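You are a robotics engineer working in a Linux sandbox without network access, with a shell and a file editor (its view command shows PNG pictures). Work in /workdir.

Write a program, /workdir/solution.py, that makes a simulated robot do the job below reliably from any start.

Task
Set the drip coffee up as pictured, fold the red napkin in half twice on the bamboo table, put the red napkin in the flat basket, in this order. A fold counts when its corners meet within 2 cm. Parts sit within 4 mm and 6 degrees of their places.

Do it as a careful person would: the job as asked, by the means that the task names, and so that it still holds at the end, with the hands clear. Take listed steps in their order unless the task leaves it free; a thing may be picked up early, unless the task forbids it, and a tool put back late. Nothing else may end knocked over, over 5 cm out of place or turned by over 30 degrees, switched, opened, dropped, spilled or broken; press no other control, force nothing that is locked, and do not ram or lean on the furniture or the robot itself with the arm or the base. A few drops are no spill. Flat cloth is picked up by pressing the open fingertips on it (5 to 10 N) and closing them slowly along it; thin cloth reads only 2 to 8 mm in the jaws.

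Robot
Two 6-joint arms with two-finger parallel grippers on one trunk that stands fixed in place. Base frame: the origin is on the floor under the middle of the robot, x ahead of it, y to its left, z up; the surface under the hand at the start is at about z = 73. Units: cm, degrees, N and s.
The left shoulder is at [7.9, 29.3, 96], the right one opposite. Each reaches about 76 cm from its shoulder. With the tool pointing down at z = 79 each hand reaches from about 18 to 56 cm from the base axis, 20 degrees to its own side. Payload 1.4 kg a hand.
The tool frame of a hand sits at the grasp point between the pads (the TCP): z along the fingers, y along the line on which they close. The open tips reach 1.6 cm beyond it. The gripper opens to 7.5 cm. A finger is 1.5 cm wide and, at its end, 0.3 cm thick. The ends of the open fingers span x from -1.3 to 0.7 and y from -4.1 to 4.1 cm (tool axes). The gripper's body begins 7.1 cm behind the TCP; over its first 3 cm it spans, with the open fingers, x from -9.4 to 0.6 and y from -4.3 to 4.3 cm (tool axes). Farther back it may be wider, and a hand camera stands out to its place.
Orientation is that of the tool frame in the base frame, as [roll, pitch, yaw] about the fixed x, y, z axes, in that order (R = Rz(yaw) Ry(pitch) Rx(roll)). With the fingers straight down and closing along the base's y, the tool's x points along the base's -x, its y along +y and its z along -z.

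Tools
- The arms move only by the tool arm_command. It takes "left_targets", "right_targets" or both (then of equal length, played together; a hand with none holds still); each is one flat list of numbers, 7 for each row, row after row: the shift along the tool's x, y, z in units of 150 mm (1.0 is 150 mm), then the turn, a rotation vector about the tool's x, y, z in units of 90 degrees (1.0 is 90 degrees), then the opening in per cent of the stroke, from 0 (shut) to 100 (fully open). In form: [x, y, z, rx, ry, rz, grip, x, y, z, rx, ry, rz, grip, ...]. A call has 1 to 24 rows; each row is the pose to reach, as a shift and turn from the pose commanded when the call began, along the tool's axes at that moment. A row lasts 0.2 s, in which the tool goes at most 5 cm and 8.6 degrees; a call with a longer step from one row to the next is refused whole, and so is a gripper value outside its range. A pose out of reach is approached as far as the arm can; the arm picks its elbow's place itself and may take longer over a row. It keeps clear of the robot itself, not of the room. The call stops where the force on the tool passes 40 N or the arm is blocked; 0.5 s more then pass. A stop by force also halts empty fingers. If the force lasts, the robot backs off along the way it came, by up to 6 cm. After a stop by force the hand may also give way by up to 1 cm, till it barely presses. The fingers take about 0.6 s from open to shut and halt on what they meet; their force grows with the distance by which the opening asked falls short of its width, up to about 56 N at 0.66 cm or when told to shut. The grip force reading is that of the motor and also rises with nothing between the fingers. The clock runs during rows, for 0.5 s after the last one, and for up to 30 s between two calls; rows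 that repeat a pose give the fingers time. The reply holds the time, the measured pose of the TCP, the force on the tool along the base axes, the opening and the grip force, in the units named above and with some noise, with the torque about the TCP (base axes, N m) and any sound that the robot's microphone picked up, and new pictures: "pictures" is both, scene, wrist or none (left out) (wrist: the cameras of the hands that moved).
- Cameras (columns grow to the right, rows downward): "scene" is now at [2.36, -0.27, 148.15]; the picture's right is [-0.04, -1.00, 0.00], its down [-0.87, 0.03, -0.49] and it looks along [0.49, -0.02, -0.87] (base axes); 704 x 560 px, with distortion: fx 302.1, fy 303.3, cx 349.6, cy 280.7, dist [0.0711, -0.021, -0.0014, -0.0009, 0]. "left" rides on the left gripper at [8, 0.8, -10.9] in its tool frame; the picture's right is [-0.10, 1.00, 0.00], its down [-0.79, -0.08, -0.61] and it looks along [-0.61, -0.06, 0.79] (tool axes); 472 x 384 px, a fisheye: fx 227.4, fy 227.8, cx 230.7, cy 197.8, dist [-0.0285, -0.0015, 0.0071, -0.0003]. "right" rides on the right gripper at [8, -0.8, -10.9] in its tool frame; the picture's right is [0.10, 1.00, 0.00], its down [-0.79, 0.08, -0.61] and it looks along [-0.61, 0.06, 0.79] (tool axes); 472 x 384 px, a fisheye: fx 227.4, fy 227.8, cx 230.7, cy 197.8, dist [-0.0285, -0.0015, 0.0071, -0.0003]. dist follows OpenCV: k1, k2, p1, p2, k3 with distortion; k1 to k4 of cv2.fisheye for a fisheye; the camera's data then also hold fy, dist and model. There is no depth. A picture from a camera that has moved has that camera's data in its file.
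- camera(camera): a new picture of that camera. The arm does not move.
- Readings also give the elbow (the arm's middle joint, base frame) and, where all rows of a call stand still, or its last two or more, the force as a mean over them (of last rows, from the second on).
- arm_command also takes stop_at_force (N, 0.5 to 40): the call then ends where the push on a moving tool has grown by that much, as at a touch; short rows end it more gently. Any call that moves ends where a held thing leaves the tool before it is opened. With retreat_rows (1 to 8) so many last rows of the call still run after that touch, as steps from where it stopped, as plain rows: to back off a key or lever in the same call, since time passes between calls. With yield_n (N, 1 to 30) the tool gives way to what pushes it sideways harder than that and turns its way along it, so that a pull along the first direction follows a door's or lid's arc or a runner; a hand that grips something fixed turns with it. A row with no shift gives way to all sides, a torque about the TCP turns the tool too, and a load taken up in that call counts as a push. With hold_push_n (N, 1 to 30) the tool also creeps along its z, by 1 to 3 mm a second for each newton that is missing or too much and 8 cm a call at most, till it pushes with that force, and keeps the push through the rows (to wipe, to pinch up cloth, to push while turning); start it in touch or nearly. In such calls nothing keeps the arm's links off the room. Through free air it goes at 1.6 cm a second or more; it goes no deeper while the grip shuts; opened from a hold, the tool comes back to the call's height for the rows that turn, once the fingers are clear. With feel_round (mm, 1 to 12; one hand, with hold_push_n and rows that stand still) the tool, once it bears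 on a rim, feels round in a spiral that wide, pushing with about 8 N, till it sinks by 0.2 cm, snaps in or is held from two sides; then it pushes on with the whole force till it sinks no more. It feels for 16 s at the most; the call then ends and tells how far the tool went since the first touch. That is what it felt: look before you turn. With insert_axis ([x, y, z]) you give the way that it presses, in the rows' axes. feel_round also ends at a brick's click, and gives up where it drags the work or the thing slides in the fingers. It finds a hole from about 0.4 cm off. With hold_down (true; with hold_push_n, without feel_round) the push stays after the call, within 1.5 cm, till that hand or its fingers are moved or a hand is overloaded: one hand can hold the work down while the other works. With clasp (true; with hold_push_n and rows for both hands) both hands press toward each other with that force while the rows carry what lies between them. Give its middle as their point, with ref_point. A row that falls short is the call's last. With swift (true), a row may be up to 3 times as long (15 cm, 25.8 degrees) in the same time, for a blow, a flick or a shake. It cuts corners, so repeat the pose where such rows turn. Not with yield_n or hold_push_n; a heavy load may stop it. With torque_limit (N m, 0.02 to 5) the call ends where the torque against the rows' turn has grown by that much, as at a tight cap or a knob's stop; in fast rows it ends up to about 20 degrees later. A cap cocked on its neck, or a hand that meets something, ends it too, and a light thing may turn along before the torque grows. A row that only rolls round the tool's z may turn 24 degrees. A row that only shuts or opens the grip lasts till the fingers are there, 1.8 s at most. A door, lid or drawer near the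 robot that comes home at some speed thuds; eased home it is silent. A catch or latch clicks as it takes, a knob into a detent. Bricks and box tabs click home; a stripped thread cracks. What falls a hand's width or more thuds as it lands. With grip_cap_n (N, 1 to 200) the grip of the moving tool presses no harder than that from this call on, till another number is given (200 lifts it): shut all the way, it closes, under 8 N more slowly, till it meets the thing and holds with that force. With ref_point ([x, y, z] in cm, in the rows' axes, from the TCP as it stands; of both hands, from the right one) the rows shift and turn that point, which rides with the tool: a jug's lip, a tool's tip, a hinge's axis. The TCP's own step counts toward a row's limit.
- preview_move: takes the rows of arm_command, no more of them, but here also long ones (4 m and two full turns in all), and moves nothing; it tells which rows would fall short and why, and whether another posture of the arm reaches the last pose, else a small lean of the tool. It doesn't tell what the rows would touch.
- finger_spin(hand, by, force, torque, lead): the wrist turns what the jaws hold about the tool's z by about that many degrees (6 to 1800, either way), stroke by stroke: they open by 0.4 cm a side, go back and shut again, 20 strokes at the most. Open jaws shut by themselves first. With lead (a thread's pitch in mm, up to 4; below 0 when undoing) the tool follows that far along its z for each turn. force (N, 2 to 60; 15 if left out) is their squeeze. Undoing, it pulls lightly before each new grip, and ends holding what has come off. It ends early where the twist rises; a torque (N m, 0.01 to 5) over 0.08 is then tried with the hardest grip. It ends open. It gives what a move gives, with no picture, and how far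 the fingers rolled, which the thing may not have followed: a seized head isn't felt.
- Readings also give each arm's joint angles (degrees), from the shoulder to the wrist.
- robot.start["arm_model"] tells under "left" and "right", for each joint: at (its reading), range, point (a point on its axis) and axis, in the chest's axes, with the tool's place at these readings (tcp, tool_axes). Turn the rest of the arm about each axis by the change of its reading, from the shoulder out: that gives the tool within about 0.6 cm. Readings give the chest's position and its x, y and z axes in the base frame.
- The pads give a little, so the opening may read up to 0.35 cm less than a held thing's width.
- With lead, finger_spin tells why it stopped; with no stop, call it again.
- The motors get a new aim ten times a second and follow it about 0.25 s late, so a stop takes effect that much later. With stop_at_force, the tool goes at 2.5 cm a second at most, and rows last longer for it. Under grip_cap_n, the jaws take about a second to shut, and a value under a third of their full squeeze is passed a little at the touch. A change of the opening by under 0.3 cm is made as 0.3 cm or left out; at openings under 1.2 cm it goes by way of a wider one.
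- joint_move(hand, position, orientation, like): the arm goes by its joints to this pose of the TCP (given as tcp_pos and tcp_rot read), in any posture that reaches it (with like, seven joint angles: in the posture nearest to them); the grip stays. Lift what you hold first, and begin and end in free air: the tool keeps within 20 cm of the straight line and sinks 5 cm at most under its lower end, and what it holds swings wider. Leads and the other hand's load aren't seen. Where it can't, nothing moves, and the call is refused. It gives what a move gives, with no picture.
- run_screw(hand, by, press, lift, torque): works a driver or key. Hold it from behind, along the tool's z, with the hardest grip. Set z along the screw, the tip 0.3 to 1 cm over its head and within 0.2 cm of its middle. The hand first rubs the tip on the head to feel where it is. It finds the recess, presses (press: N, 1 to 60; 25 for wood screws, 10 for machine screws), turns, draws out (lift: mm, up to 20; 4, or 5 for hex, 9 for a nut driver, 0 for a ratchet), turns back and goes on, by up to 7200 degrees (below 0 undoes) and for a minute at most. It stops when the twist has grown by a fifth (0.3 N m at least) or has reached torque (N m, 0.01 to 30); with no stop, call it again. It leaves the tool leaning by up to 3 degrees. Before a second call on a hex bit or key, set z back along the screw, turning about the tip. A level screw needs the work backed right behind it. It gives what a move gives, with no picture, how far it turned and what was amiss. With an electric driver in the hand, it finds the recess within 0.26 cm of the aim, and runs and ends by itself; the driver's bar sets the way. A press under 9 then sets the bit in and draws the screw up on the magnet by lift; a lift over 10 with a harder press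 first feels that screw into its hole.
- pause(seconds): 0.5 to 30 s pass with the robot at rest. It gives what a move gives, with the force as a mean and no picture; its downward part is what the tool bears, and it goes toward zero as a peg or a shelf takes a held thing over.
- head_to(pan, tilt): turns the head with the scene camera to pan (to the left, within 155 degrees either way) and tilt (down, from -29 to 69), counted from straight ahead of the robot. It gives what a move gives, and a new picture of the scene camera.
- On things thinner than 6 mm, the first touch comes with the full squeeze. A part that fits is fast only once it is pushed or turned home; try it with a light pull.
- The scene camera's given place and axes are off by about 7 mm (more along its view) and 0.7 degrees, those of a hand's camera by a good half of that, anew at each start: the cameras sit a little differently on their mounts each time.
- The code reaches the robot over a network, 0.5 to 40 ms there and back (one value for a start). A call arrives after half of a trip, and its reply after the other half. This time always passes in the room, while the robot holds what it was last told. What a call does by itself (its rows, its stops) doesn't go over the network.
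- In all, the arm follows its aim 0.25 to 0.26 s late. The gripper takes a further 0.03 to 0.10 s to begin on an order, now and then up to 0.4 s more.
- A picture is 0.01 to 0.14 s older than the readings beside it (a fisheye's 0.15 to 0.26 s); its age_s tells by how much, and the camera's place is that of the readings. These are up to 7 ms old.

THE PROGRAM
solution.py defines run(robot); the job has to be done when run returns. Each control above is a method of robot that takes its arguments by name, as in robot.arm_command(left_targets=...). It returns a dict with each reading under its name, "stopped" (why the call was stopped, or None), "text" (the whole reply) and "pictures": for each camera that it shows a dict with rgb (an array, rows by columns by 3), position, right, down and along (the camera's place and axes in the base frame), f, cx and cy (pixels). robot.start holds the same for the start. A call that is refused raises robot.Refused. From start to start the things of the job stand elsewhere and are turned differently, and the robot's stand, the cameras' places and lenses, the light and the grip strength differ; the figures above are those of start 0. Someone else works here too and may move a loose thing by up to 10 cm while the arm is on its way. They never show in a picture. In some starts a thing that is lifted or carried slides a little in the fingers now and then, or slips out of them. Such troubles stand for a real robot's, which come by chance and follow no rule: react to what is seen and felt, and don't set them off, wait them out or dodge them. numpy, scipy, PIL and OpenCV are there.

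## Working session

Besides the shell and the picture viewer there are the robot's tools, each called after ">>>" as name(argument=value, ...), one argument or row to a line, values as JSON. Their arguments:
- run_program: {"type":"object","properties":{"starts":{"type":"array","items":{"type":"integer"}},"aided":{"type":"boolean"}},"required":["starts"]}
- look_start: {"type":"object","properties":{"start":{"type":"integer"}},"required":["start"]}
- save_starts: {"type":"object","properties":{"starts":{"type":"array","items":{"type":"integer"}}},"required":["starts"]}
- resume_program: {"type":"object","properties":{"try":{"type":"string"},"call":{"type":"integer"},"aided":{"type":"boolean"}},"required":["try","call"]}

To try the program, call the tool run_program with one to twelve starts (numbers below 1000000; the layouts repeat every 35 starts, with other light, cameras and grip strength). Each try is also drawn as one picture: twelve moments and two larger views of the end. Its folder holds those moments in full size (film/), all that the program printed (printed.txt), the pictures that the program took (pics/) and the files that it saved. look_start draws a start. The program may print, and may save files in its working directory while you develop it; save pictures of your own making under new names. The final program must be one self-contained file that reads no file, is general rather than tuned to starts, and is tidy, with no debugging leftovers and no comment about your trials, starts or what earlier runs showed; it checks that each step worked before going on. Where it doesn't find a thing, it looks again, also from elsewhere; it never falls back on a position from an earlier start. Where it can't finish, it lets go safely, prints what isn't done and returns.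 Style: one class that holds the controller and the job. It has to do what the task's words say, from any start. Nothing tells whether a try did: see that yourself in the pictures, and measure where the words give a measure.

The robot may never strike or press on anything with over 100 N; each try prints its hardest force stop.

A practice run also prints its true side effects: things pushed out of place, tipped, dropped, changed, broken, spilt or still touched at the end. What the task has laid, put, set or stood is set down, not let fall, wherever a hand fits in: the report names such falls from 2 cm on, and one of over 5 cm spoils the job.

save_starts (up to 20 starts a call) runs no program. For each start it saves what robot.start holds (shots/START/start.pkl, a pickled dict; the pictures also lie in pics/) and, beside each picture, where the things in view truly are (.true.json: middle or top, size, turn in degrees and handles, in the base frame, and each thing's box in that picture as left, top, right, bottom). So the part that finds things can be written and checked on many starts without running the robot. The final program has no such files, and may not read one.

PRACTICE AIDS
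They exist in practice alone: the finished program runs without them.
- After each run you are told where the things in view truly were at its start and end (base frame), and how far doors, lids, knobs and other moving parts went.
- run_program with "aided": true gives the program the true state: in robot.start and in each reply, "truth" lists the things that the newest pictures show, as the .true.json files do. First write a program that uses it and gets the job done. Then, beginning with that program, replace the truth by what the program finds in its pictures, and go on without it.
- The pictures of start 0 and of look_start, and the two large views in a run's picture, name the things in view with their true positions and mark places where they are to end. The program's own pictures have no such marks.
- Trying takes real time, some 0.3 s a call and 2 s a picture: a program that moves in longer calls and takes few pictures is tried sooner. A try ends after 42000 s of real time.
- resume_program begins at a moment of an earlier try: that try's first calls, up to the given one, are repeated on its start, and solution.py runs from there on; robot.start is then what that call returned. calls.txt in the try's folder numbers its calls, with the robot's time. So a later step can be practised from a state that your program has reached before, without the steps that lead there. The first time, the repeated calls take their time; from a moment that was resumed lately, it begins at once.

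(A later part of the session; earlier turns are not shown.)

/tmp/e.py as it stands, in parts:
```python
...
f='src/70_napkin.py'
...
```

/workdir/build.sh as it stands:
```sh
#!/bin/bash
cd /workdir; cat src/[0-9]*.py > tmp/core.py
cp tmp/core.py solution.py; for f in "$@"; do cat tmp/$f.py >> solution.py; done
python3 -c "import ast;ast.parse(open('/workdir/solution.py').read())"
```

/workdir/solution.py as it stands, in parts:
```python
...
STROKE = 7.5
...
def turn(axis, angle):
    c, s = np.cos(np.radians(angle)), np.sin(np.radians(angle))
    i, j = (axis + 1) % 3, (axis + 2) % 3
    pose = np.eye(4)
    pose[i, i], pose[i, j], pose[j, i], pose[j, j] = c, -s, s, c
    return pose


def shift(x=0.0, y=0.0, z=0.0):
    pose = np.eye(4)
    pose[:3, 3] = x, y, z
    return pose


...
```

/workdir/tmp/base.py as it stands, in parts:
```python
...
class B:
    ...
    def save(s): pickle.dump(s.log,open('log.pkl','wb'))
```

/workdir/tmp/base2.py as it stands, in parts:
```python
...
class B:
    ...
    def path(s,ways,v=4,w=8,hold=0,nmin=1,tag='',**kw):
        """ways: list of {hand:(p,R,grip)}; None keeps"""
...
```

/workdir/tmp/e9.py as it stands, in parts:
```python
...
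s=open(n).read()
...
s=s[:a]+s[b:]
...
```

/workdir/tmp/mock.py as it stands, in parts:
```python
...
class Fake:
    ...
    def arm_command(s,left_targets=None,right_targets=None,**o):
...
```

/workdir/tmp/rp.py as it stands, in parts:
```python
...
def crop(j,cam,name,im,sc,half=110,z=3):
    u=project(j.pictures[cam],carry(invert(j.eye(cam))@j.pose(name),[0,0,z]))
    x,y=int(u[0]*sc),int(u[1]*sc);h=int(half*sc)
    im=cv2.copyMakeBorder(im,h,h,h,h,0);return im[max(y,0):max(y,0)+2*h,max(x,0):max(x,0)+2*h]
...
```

View /workdir/tmp/a.png

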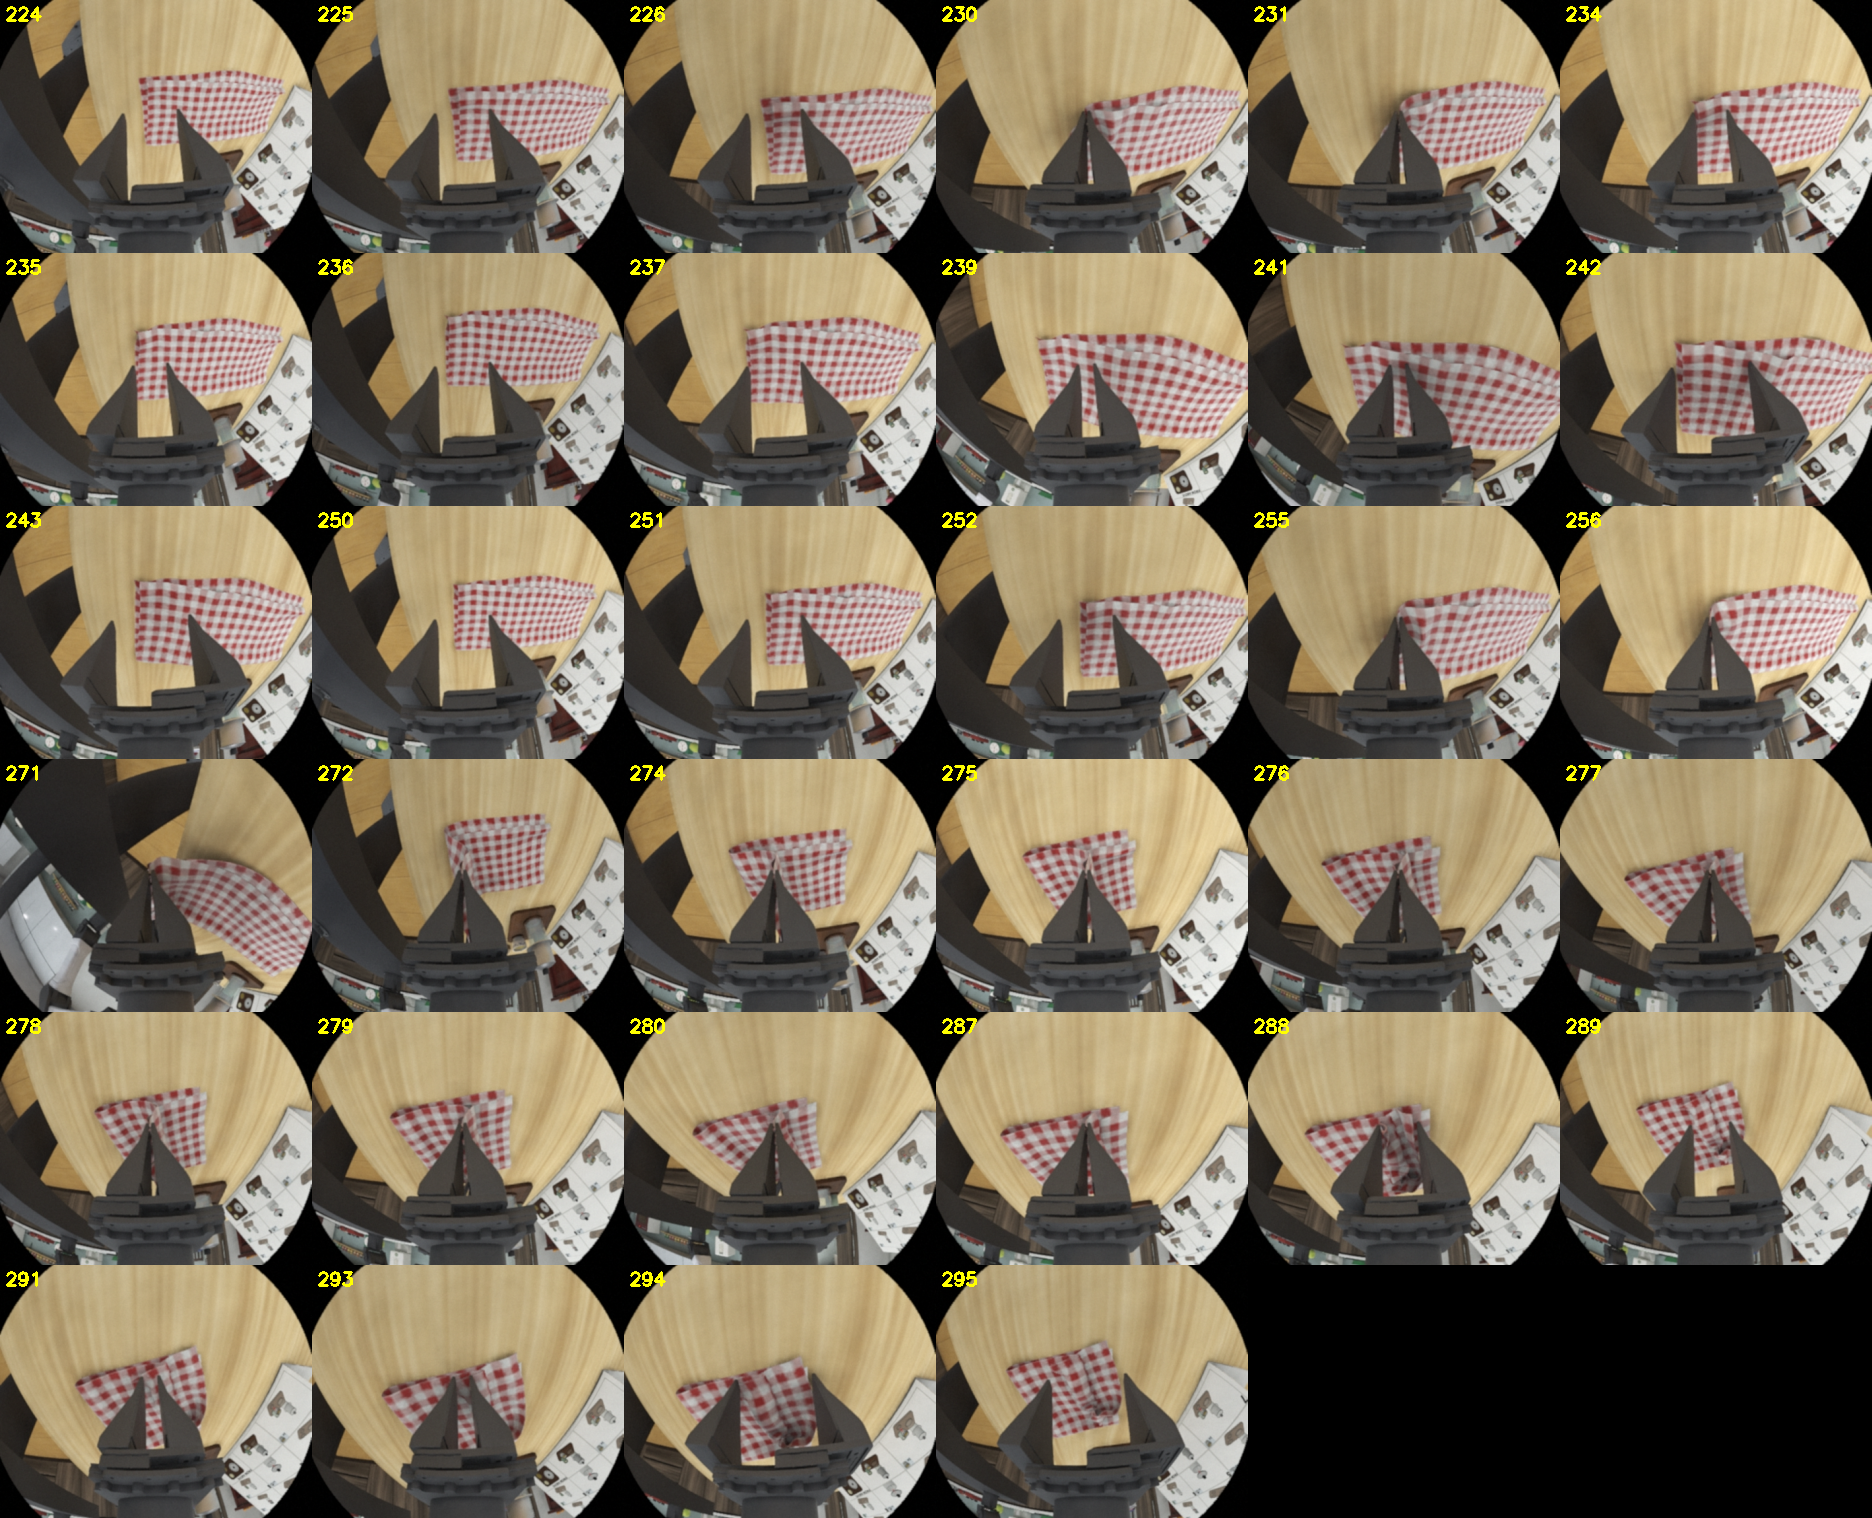

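View /workdir/tmp/b.png

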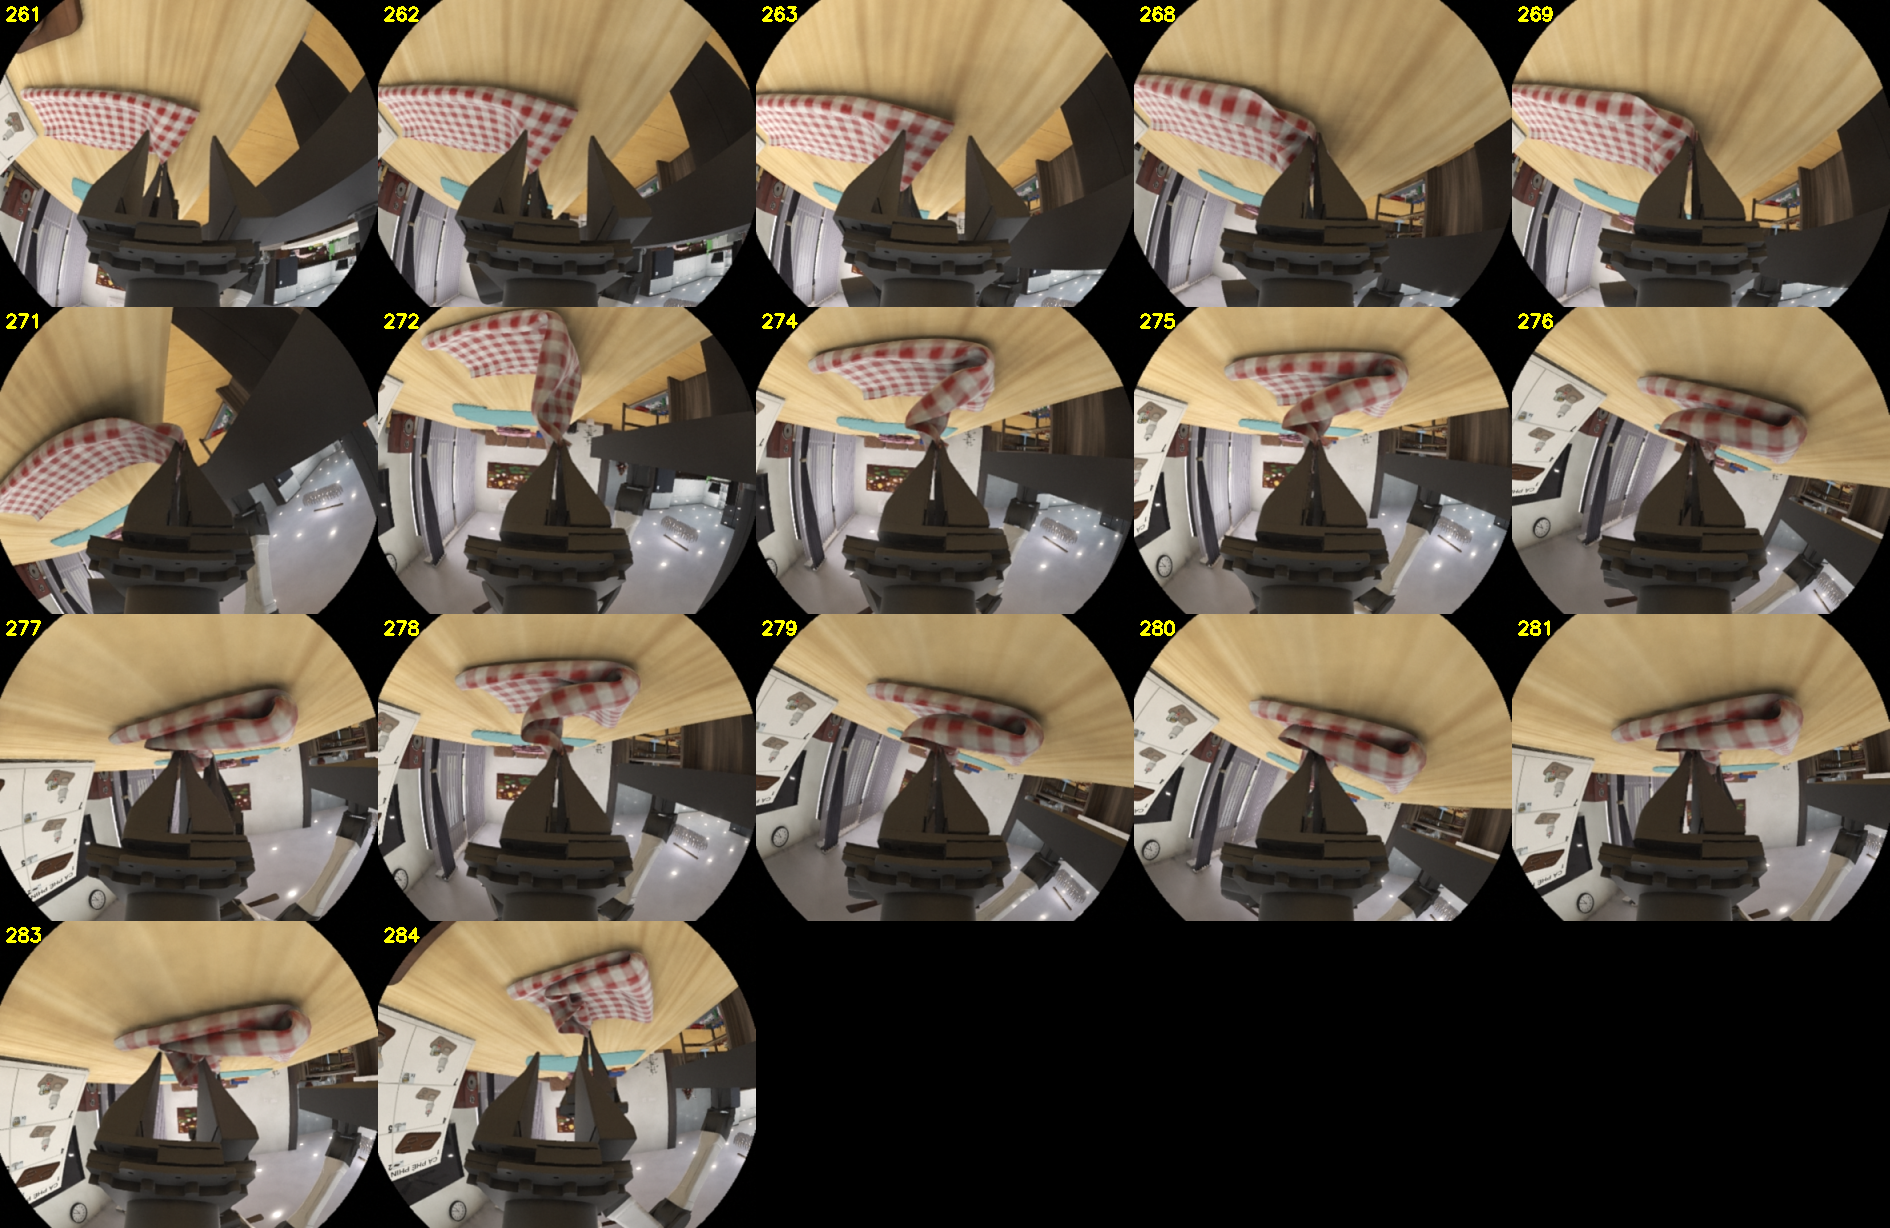

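```bash
cd /workdir/tmp; ls ../runs/058_start1445/pics | grep png | grep -v right| tail -n 42 | tr '\n' ' '; cat > z1.py <<'E'
import sys
from PIL import Image, ImageDraw
rows=eval(sys.argv[1]); box=eval(sys.argv[2]); s=float(sys.argv[3])
w,h=int((box[2]-box[0])*s),int((box[3]-box[1])*s)
im=Image.new('RGB',(w*max(len(r[1]) for r in rows),h*len(rows)))
for j,(run,ks) in enumerate(rows):
    for i,k in enumerate(ks):
        k=k if isinstance(k,str) else '%03d_left'%k
        t=Image.open('../runs/%s/pics/%s.png'%(run,k)).convert('RGB').crop(box).resize((w,h),Image.LANCZOS)
        ImageDraw.Draw(t).text((4,4),run[-4:]+' '+k,fill=(0,0,255)); im.paste(t,(i*w,j*h))
im.save(sys.argv[4])
E
python z1.py "[('058_start1443',[252,255,256,271,272]),('058_start1443',[274,275,277,287,288]),('058_start1443',[289,291,294,295,305]),('057_start1409',[228,234,236,249,250]),('057_start1409',[251,252,266,267,273])]" "(140,70,340,230)" 1.9 a.png
```

```text
179_left.png 182_scene.png 185_left.png 186_left.png 187_left.png 194_left.png 195_left.png 197_left.png 198_left.png 199_left.png 200_left.png 202_left.png 204_left.png 206_left.png 207_left.png 210_scene.png 213_left.png 214_left.png 215_left.png 218_left.png 219_left.png 234_left.png 235_left.png 236_left.png 237_left.png 238_left.png 239_left.png 245_left.png 246_left.png 247_left.png 249_left.png 250_left.png 251_left.png 252_left.png 258_scene.png 259_scene.png 261_left.png 267_left.png 270_left.png 272_left.png 276_scene.png 297_scene.png 
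```

View /workdir/tmp/a.png

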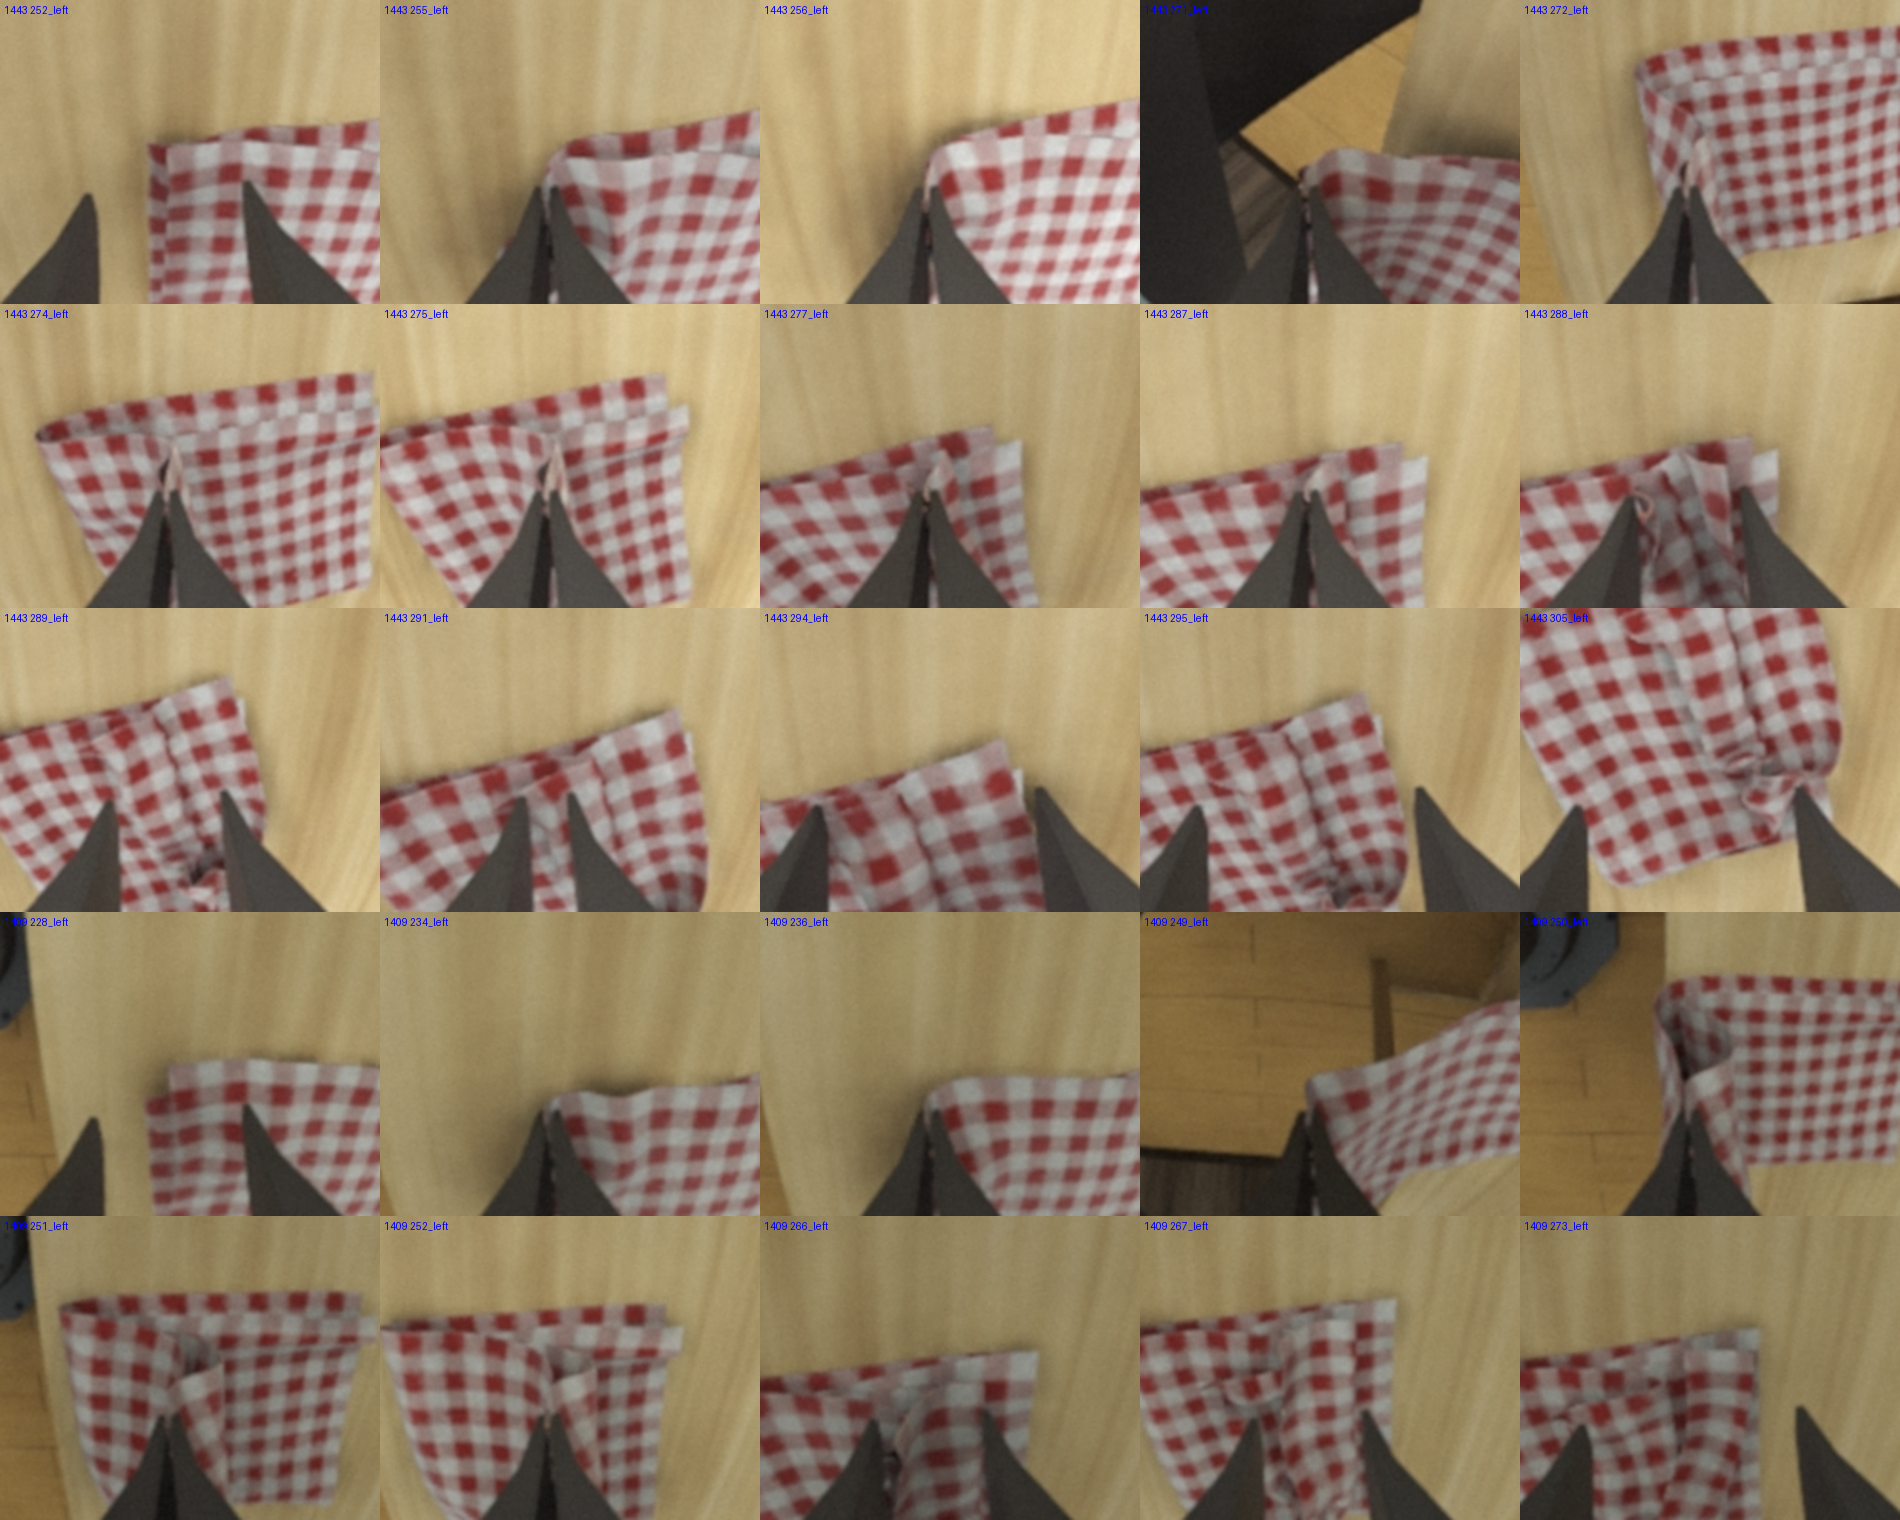

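```bash
cd /workdir/tmp; cat > z2.py <<'E'
import glob,os,re,subprocess
rows=[]
for d in sorted(glob.glob('../runs/058_start*')):
    fs=sorted(os.path.basename(f)[:-4] for f in glob.glob(d+'/pics/*.png'))
    both=[f for f in fs if f.endswith('left') and f.replace('left','right') in fs]
    last=int(both[-1][:3]); L=[f for f in fs if f.endswith('left') and int(f[:3])>last]
    rows.append((os.path.basename(d),L[1:3]+L[6:7]))
    print(d,L[:8])
rows=[(rows[i][0],rows[i][1]+['../../%s/pics/%s'%(rows[i+1][0],k) for k in rows[i+1][1]]) for i in range(0,12,2)]
subprocess.run(['python','z1.py',repr(rows),'(165,90,335,225)','1.85','a.png'])
E
python z2.py; tail -n 62 ../runs/058_start1443/calls.txt | head -n 36 | tr '\n' ';'; cat ../runs/058_start1443/pics/288_left.json
```

```text
../runs/058_start1420 ['277_left', '279_left', '280_left', '282_left', '283_left', '284_left', '285_left', '294_left']
../runs/058_start1435 ['313_left', '314_left', '315_left', '317_left', '319_left', '320_left', '321_left', '330_left']
../runs/058_start1436 ['249_left', '251_left', '252_left', '254_left', '256_left', '257_left', '259_left', '268_left']
../runs/058_start1438 ['246_left', '248_left', '249_left', '251_left', '253_left', '254_left', '256_left', '265_left']
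../runs/058_start1439 ['277_left', '278_left', '279_left', '281_left', '282_left', '283_left', '284_left', '293_left']
../runs/058_start1441 ['253_left', '254_left', '255_left', '257_left', '259_left', '261_left', '262_left', '270_left']
../runs/058_start1443 ['287_left', '288_left', '289_left', '291_left', '293_left', '294_left', '295_left', '305_left']
../runs/058_start1445 ['245_left', '246_left', '247_left', '249_left', '250_left', '251_left', '252_left', '261_left']
../runs/058_start1448 ['256_left', '257_left', '258_left', '260_left', '261_left', '262_left', '264_left', '272_left']
../runs/058_start1449 ['272_left', '274_left', '275_left', '277_left', '278_left', '279_left', '281_left', '289_left']
../runs/058_start1451 ['297_left', '298_left', '299_left', '301_left', '304_left', '305_left', '306_left', '315_left']
../runs/058_start1453 ['350_left', '351_left', '352_left', '354_left', '355_left', '356_left', '357_left', '366_left']
```

View /workdir/tmp/a.png

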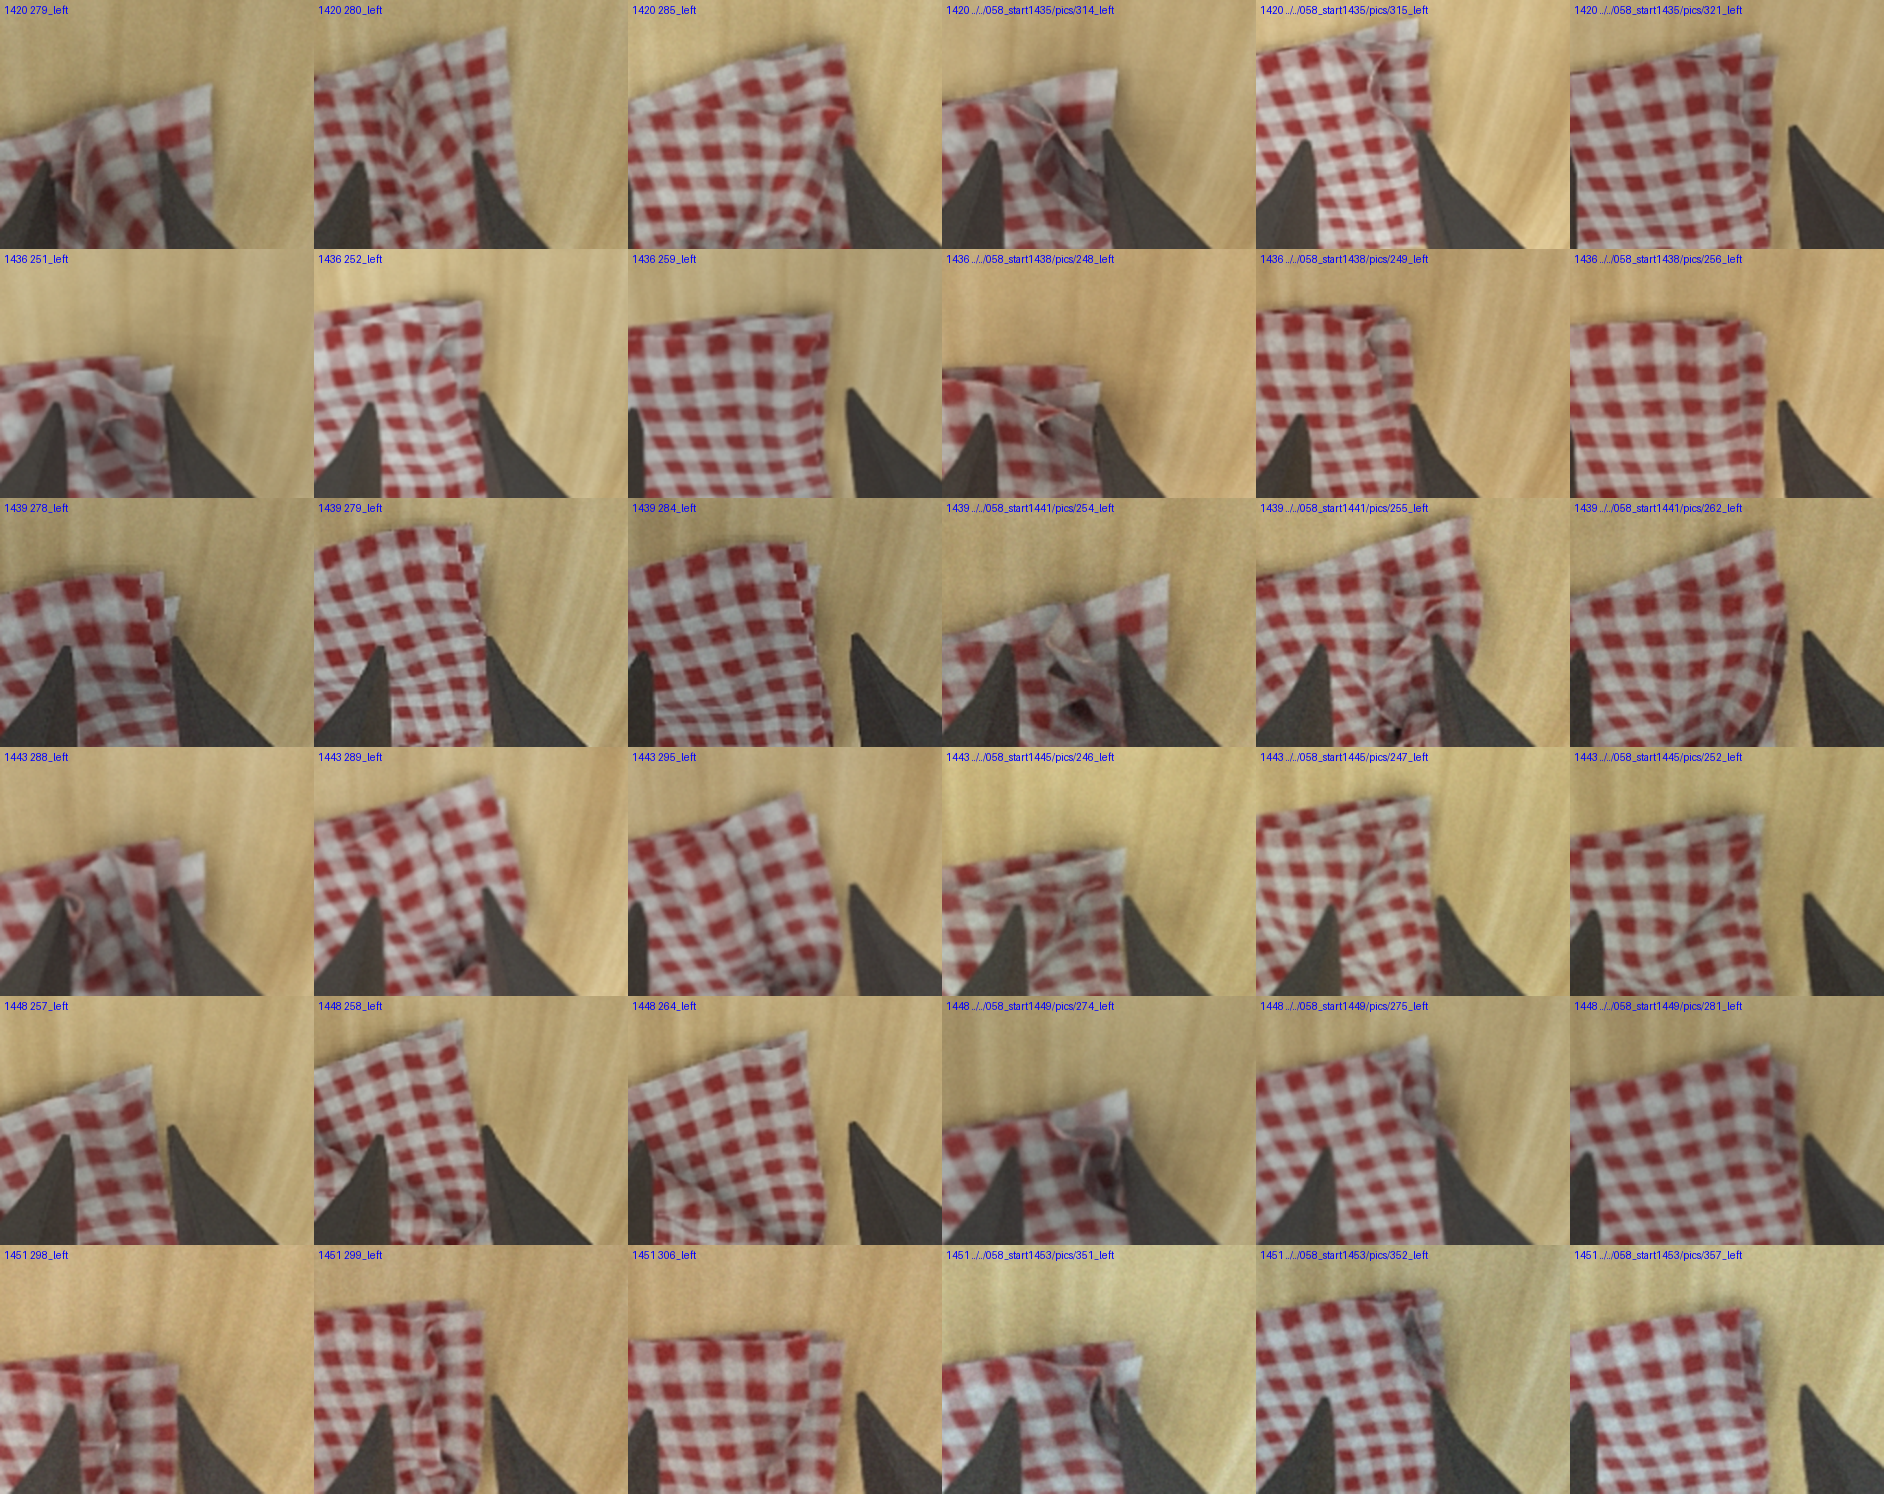

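```bash
cd /workdir/tmp; cat > probe_rel.py <<'E'

def run(robot):
    r = robot.start
    def rd(r):
        roll, pitch, yaw = r['left_tcp_rot']
        return shift(*r['left_tcp_pos']) @ turn(2, yaw) @ turn(1, pitch) @ turn(0, roll)
    R = rd(r)[:3, :3]
    way = R[:, 1] * [1, 1, 0]; way /= norm(way); out = np.cross([0, 0, 1], way)
    def show(tag, r):
        for t in r.get('truth') or []:
            if 'napkin' in str(t.get('name', t)):
                key = [k for k in t if 'corner' in k][0]
                C = np.array(t[key]); O = (C - C[3]) @ np.array([way, out, [0, 0, 1]]).T
                print(tag, np.round(O[:3], 1).tolist(), 'tcp', np.round((np.array(r['left_tcp_pos']) - C[3]) @ np.array([way, out, [0, 0, 1]]).T, 1), r['left_finger_gap'])
    def move(u, z, g0, g1, n, hold=1):
        rows = []
        for s in [*np.linspace(0, 1, n + 1)[1:]] + [1] * hold:
            rows += [*(R.T @ (u * way + [0, 0, z]) * s / 15), 0, 0, 0, 100 * (g0 + (g1 - g0) * s) / STROKE]
        return robot.arm_command(left_targets=[float(v) for v in rows], pictures='wrist')
    show('start', r)
    for step in STEPS:
        r = move(*step); show(step, r)
E
cat > mkp.sh <<'E'
cd /workdir; ./build.sh probe_rel; echo "STEPS=$1" >> solution.py
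E
bash mkp.sh "[(1.2,0.3,0,3.5,5),(2.5,0.3,3.5,3.5,5,2),(0,6,3.5,3.5,6,2)]"; grep -n "truth" x2.py dbg.py | head -5
```

```text
x2.py:6:def tc(s): return np.array(s.truth['red napkin']['own_corners'])
x2.py:10:    if 'red napkin' in s.truth and 'tea' in s.placed:
x2.py:11:        C=tc(s);s.P('    NAP',s.nobs-1,c[0],*(C-[0,0,73]),s.truth['red napkin'].get('lies_open'))
dbg.py:13:        s.f = open('out.txt', 'w'); s.pk = open('log.pkl', 'wb'); s.part = 0; s.truth = {}; s.n = 0; s.nobs = 0; s.t0 = time.time()
dbg.py:14:        Job.__init__(s, robot); s.take_truth(robot.start)
```

>>> resume_program(
  try="058_start1443",
  call=241,
  aided=true,
)

```text
start 1443: the program ran to its end; ended at 577 s after 3 calls; force stops 0; side effects: none; picture: runs/059_start1443/film.png
truly, at the start (base frame, cm): coffee server middle [50.9, -15.8, 73.9], turned -81.0 degrees; small tumbler middle [37.6, -4.3, 76.9], turned -104.0 degrees; phin cup middle [27.2, -17.8, 76.0], turned -86.0 degrees; phin press middle [29.3, -6.8, 75.0], turned 15.0 degrees; phin lid middle [38.2, -12.6, 74.5], turned -86.0 degrees; milk pot middle [21.5, -28.7, 75.3], turned -62.0 degrees; small tea cup middle [36.0, -21.8, 75.1], turned -105.0 degrees; red napkin middle [42.7, 15.6, 73.0], its own corners [[26.1, 30.3, 73.1], [28.0, 0.1, 73.1], [58.4, 1.5, 73.1], [56.4, 31.7, 73.1]], 100% lying open; bamboo table top [55.0, 31.5, 73.0], turned -90.0 degrees; guest basket top [37.7, -37.7, 73.4], turned -93.0 degrees; flat basket middle [37.7, -37.7, 74.2], turned -93.0 degrees; coffee leaflet middle [71.4, -6.0, 86.3], turned -90.0 degrees
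truly, at the end (base frame, cm): coffee server middle [50.9, -15.8, 73.9], turned -81.0 degrees; small tumbler middle [50.2, -12.2, 78.1], turned -120.0 degrees; phin cup middle [50.2, -12.2, 84.5], turned -131.0 degrees; phin lid middle [50.2, -12.3, 88.4], turned -81.0 degrees; milk pot middle [55.3, -20.0, 76.5], turned -105.0 degrees; small tea cup middle [48.2, -21.1, 76.3], turned -88.0 degrees; red napkin middle [39.8, 7.7, 73.7], its own corners [[45.2, 15.7, 73.1], [44.4, 16.8, 73.2], [44.1, 15.4, 75.2], [44.3, 16.2, 73.1]], 26% lying open; bamboo table top [55.0, 31.5, 73.0], turned -90.0 degrees; guest basket top [37.7, -37.7, 73.4], turned -93.0 degrees; flat basket middle [37.7, -37.7, 74.2], turned -93.0 degrees; coffee leaflet middle [71.4, -6.0, 86.3], turned -90.0 degrees
start [[-14.3, -0.6, 0.0], [-11.5, -15.5, 1.3], [1.1, -14.4, 0.5]] tcp [-4.4 -0.8  2.9] 0.21
(1.2, 0.3, 0, 3.5, 5) [[-14.4, -0.5, 1.4], [-11.6, -15.3, 1.3], [1.0, -14.3, 0.5]] tcp [-3.3 -0.9  3. ] 3.53
(2.5, 0.3, 3.5, 3.5, 5, 2) [[-13.7, -1.7, 1.3], [-10.8, -16.6, 1.2], [1.7, -15.6, 0.4]] tcp [-0.1 -2.3  3.2] 3.53
(0, 6, 3.5, 3.5, 6, 2) [[-13.7, -1.7, 1.3], [-10.8, -16.6, 1.2], [1.7, -15.6, 0.4]] tcp [-0.3 -1.9  8.9] 3.53
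```

```bash
cd /workdir/tmp; ls ../runs/059_start1443/pics | grep png; python - <<'E'
import glob,os,subprocess
fs=[os.path.basename(f)[:-4] for f in sorted(glob.glob('../runs/059_start1443/pics/*left.png'))]
subprocess.run(['python','z1.py',repr([('059_start1443',fs)]),'(140,70,340,230)','2.3','a.png'])
E
grep -n "head_to" ../runs/057_start1409/calls.txt | tail -n 5; sed -n 218,240p ../runs/057_start1409/calls.txt | tr '\n' ';'
```

```text
288_left.png
289_left.png
290_left.png
291_left.png
186:186 415.9 s head_to
237:237 530.6 s head_to
238:238 531.8 s head_to
252:252 567.4 s head_to
271:271 617.7 s head_to
218 491.2 s arm_command;219 492.5 s arm_command;220 493.3 s arm_command;221 495.0 s arm_command;222 497.6 s arm_command;223 500.0 s arm_command;224 501.3 s arm_command;225 502.1 s arm_command;226 503.8 s arm_command;227 506.2 s arm_command;228 507.7 s arm_command;229 509.4 s arm_command;230 512.0 s arm_command;231 516.0 s arm_command;232 518.3 s arm_command;233 519.1 s joint_move;234 521.7 s arm_command;235 525.4 s arm_command;236 529.5 s arm_command;237 530.6 s head_to;238 531.8 s head_to;239 533.2 s arm_command;240 538.5 s arm_command;
```

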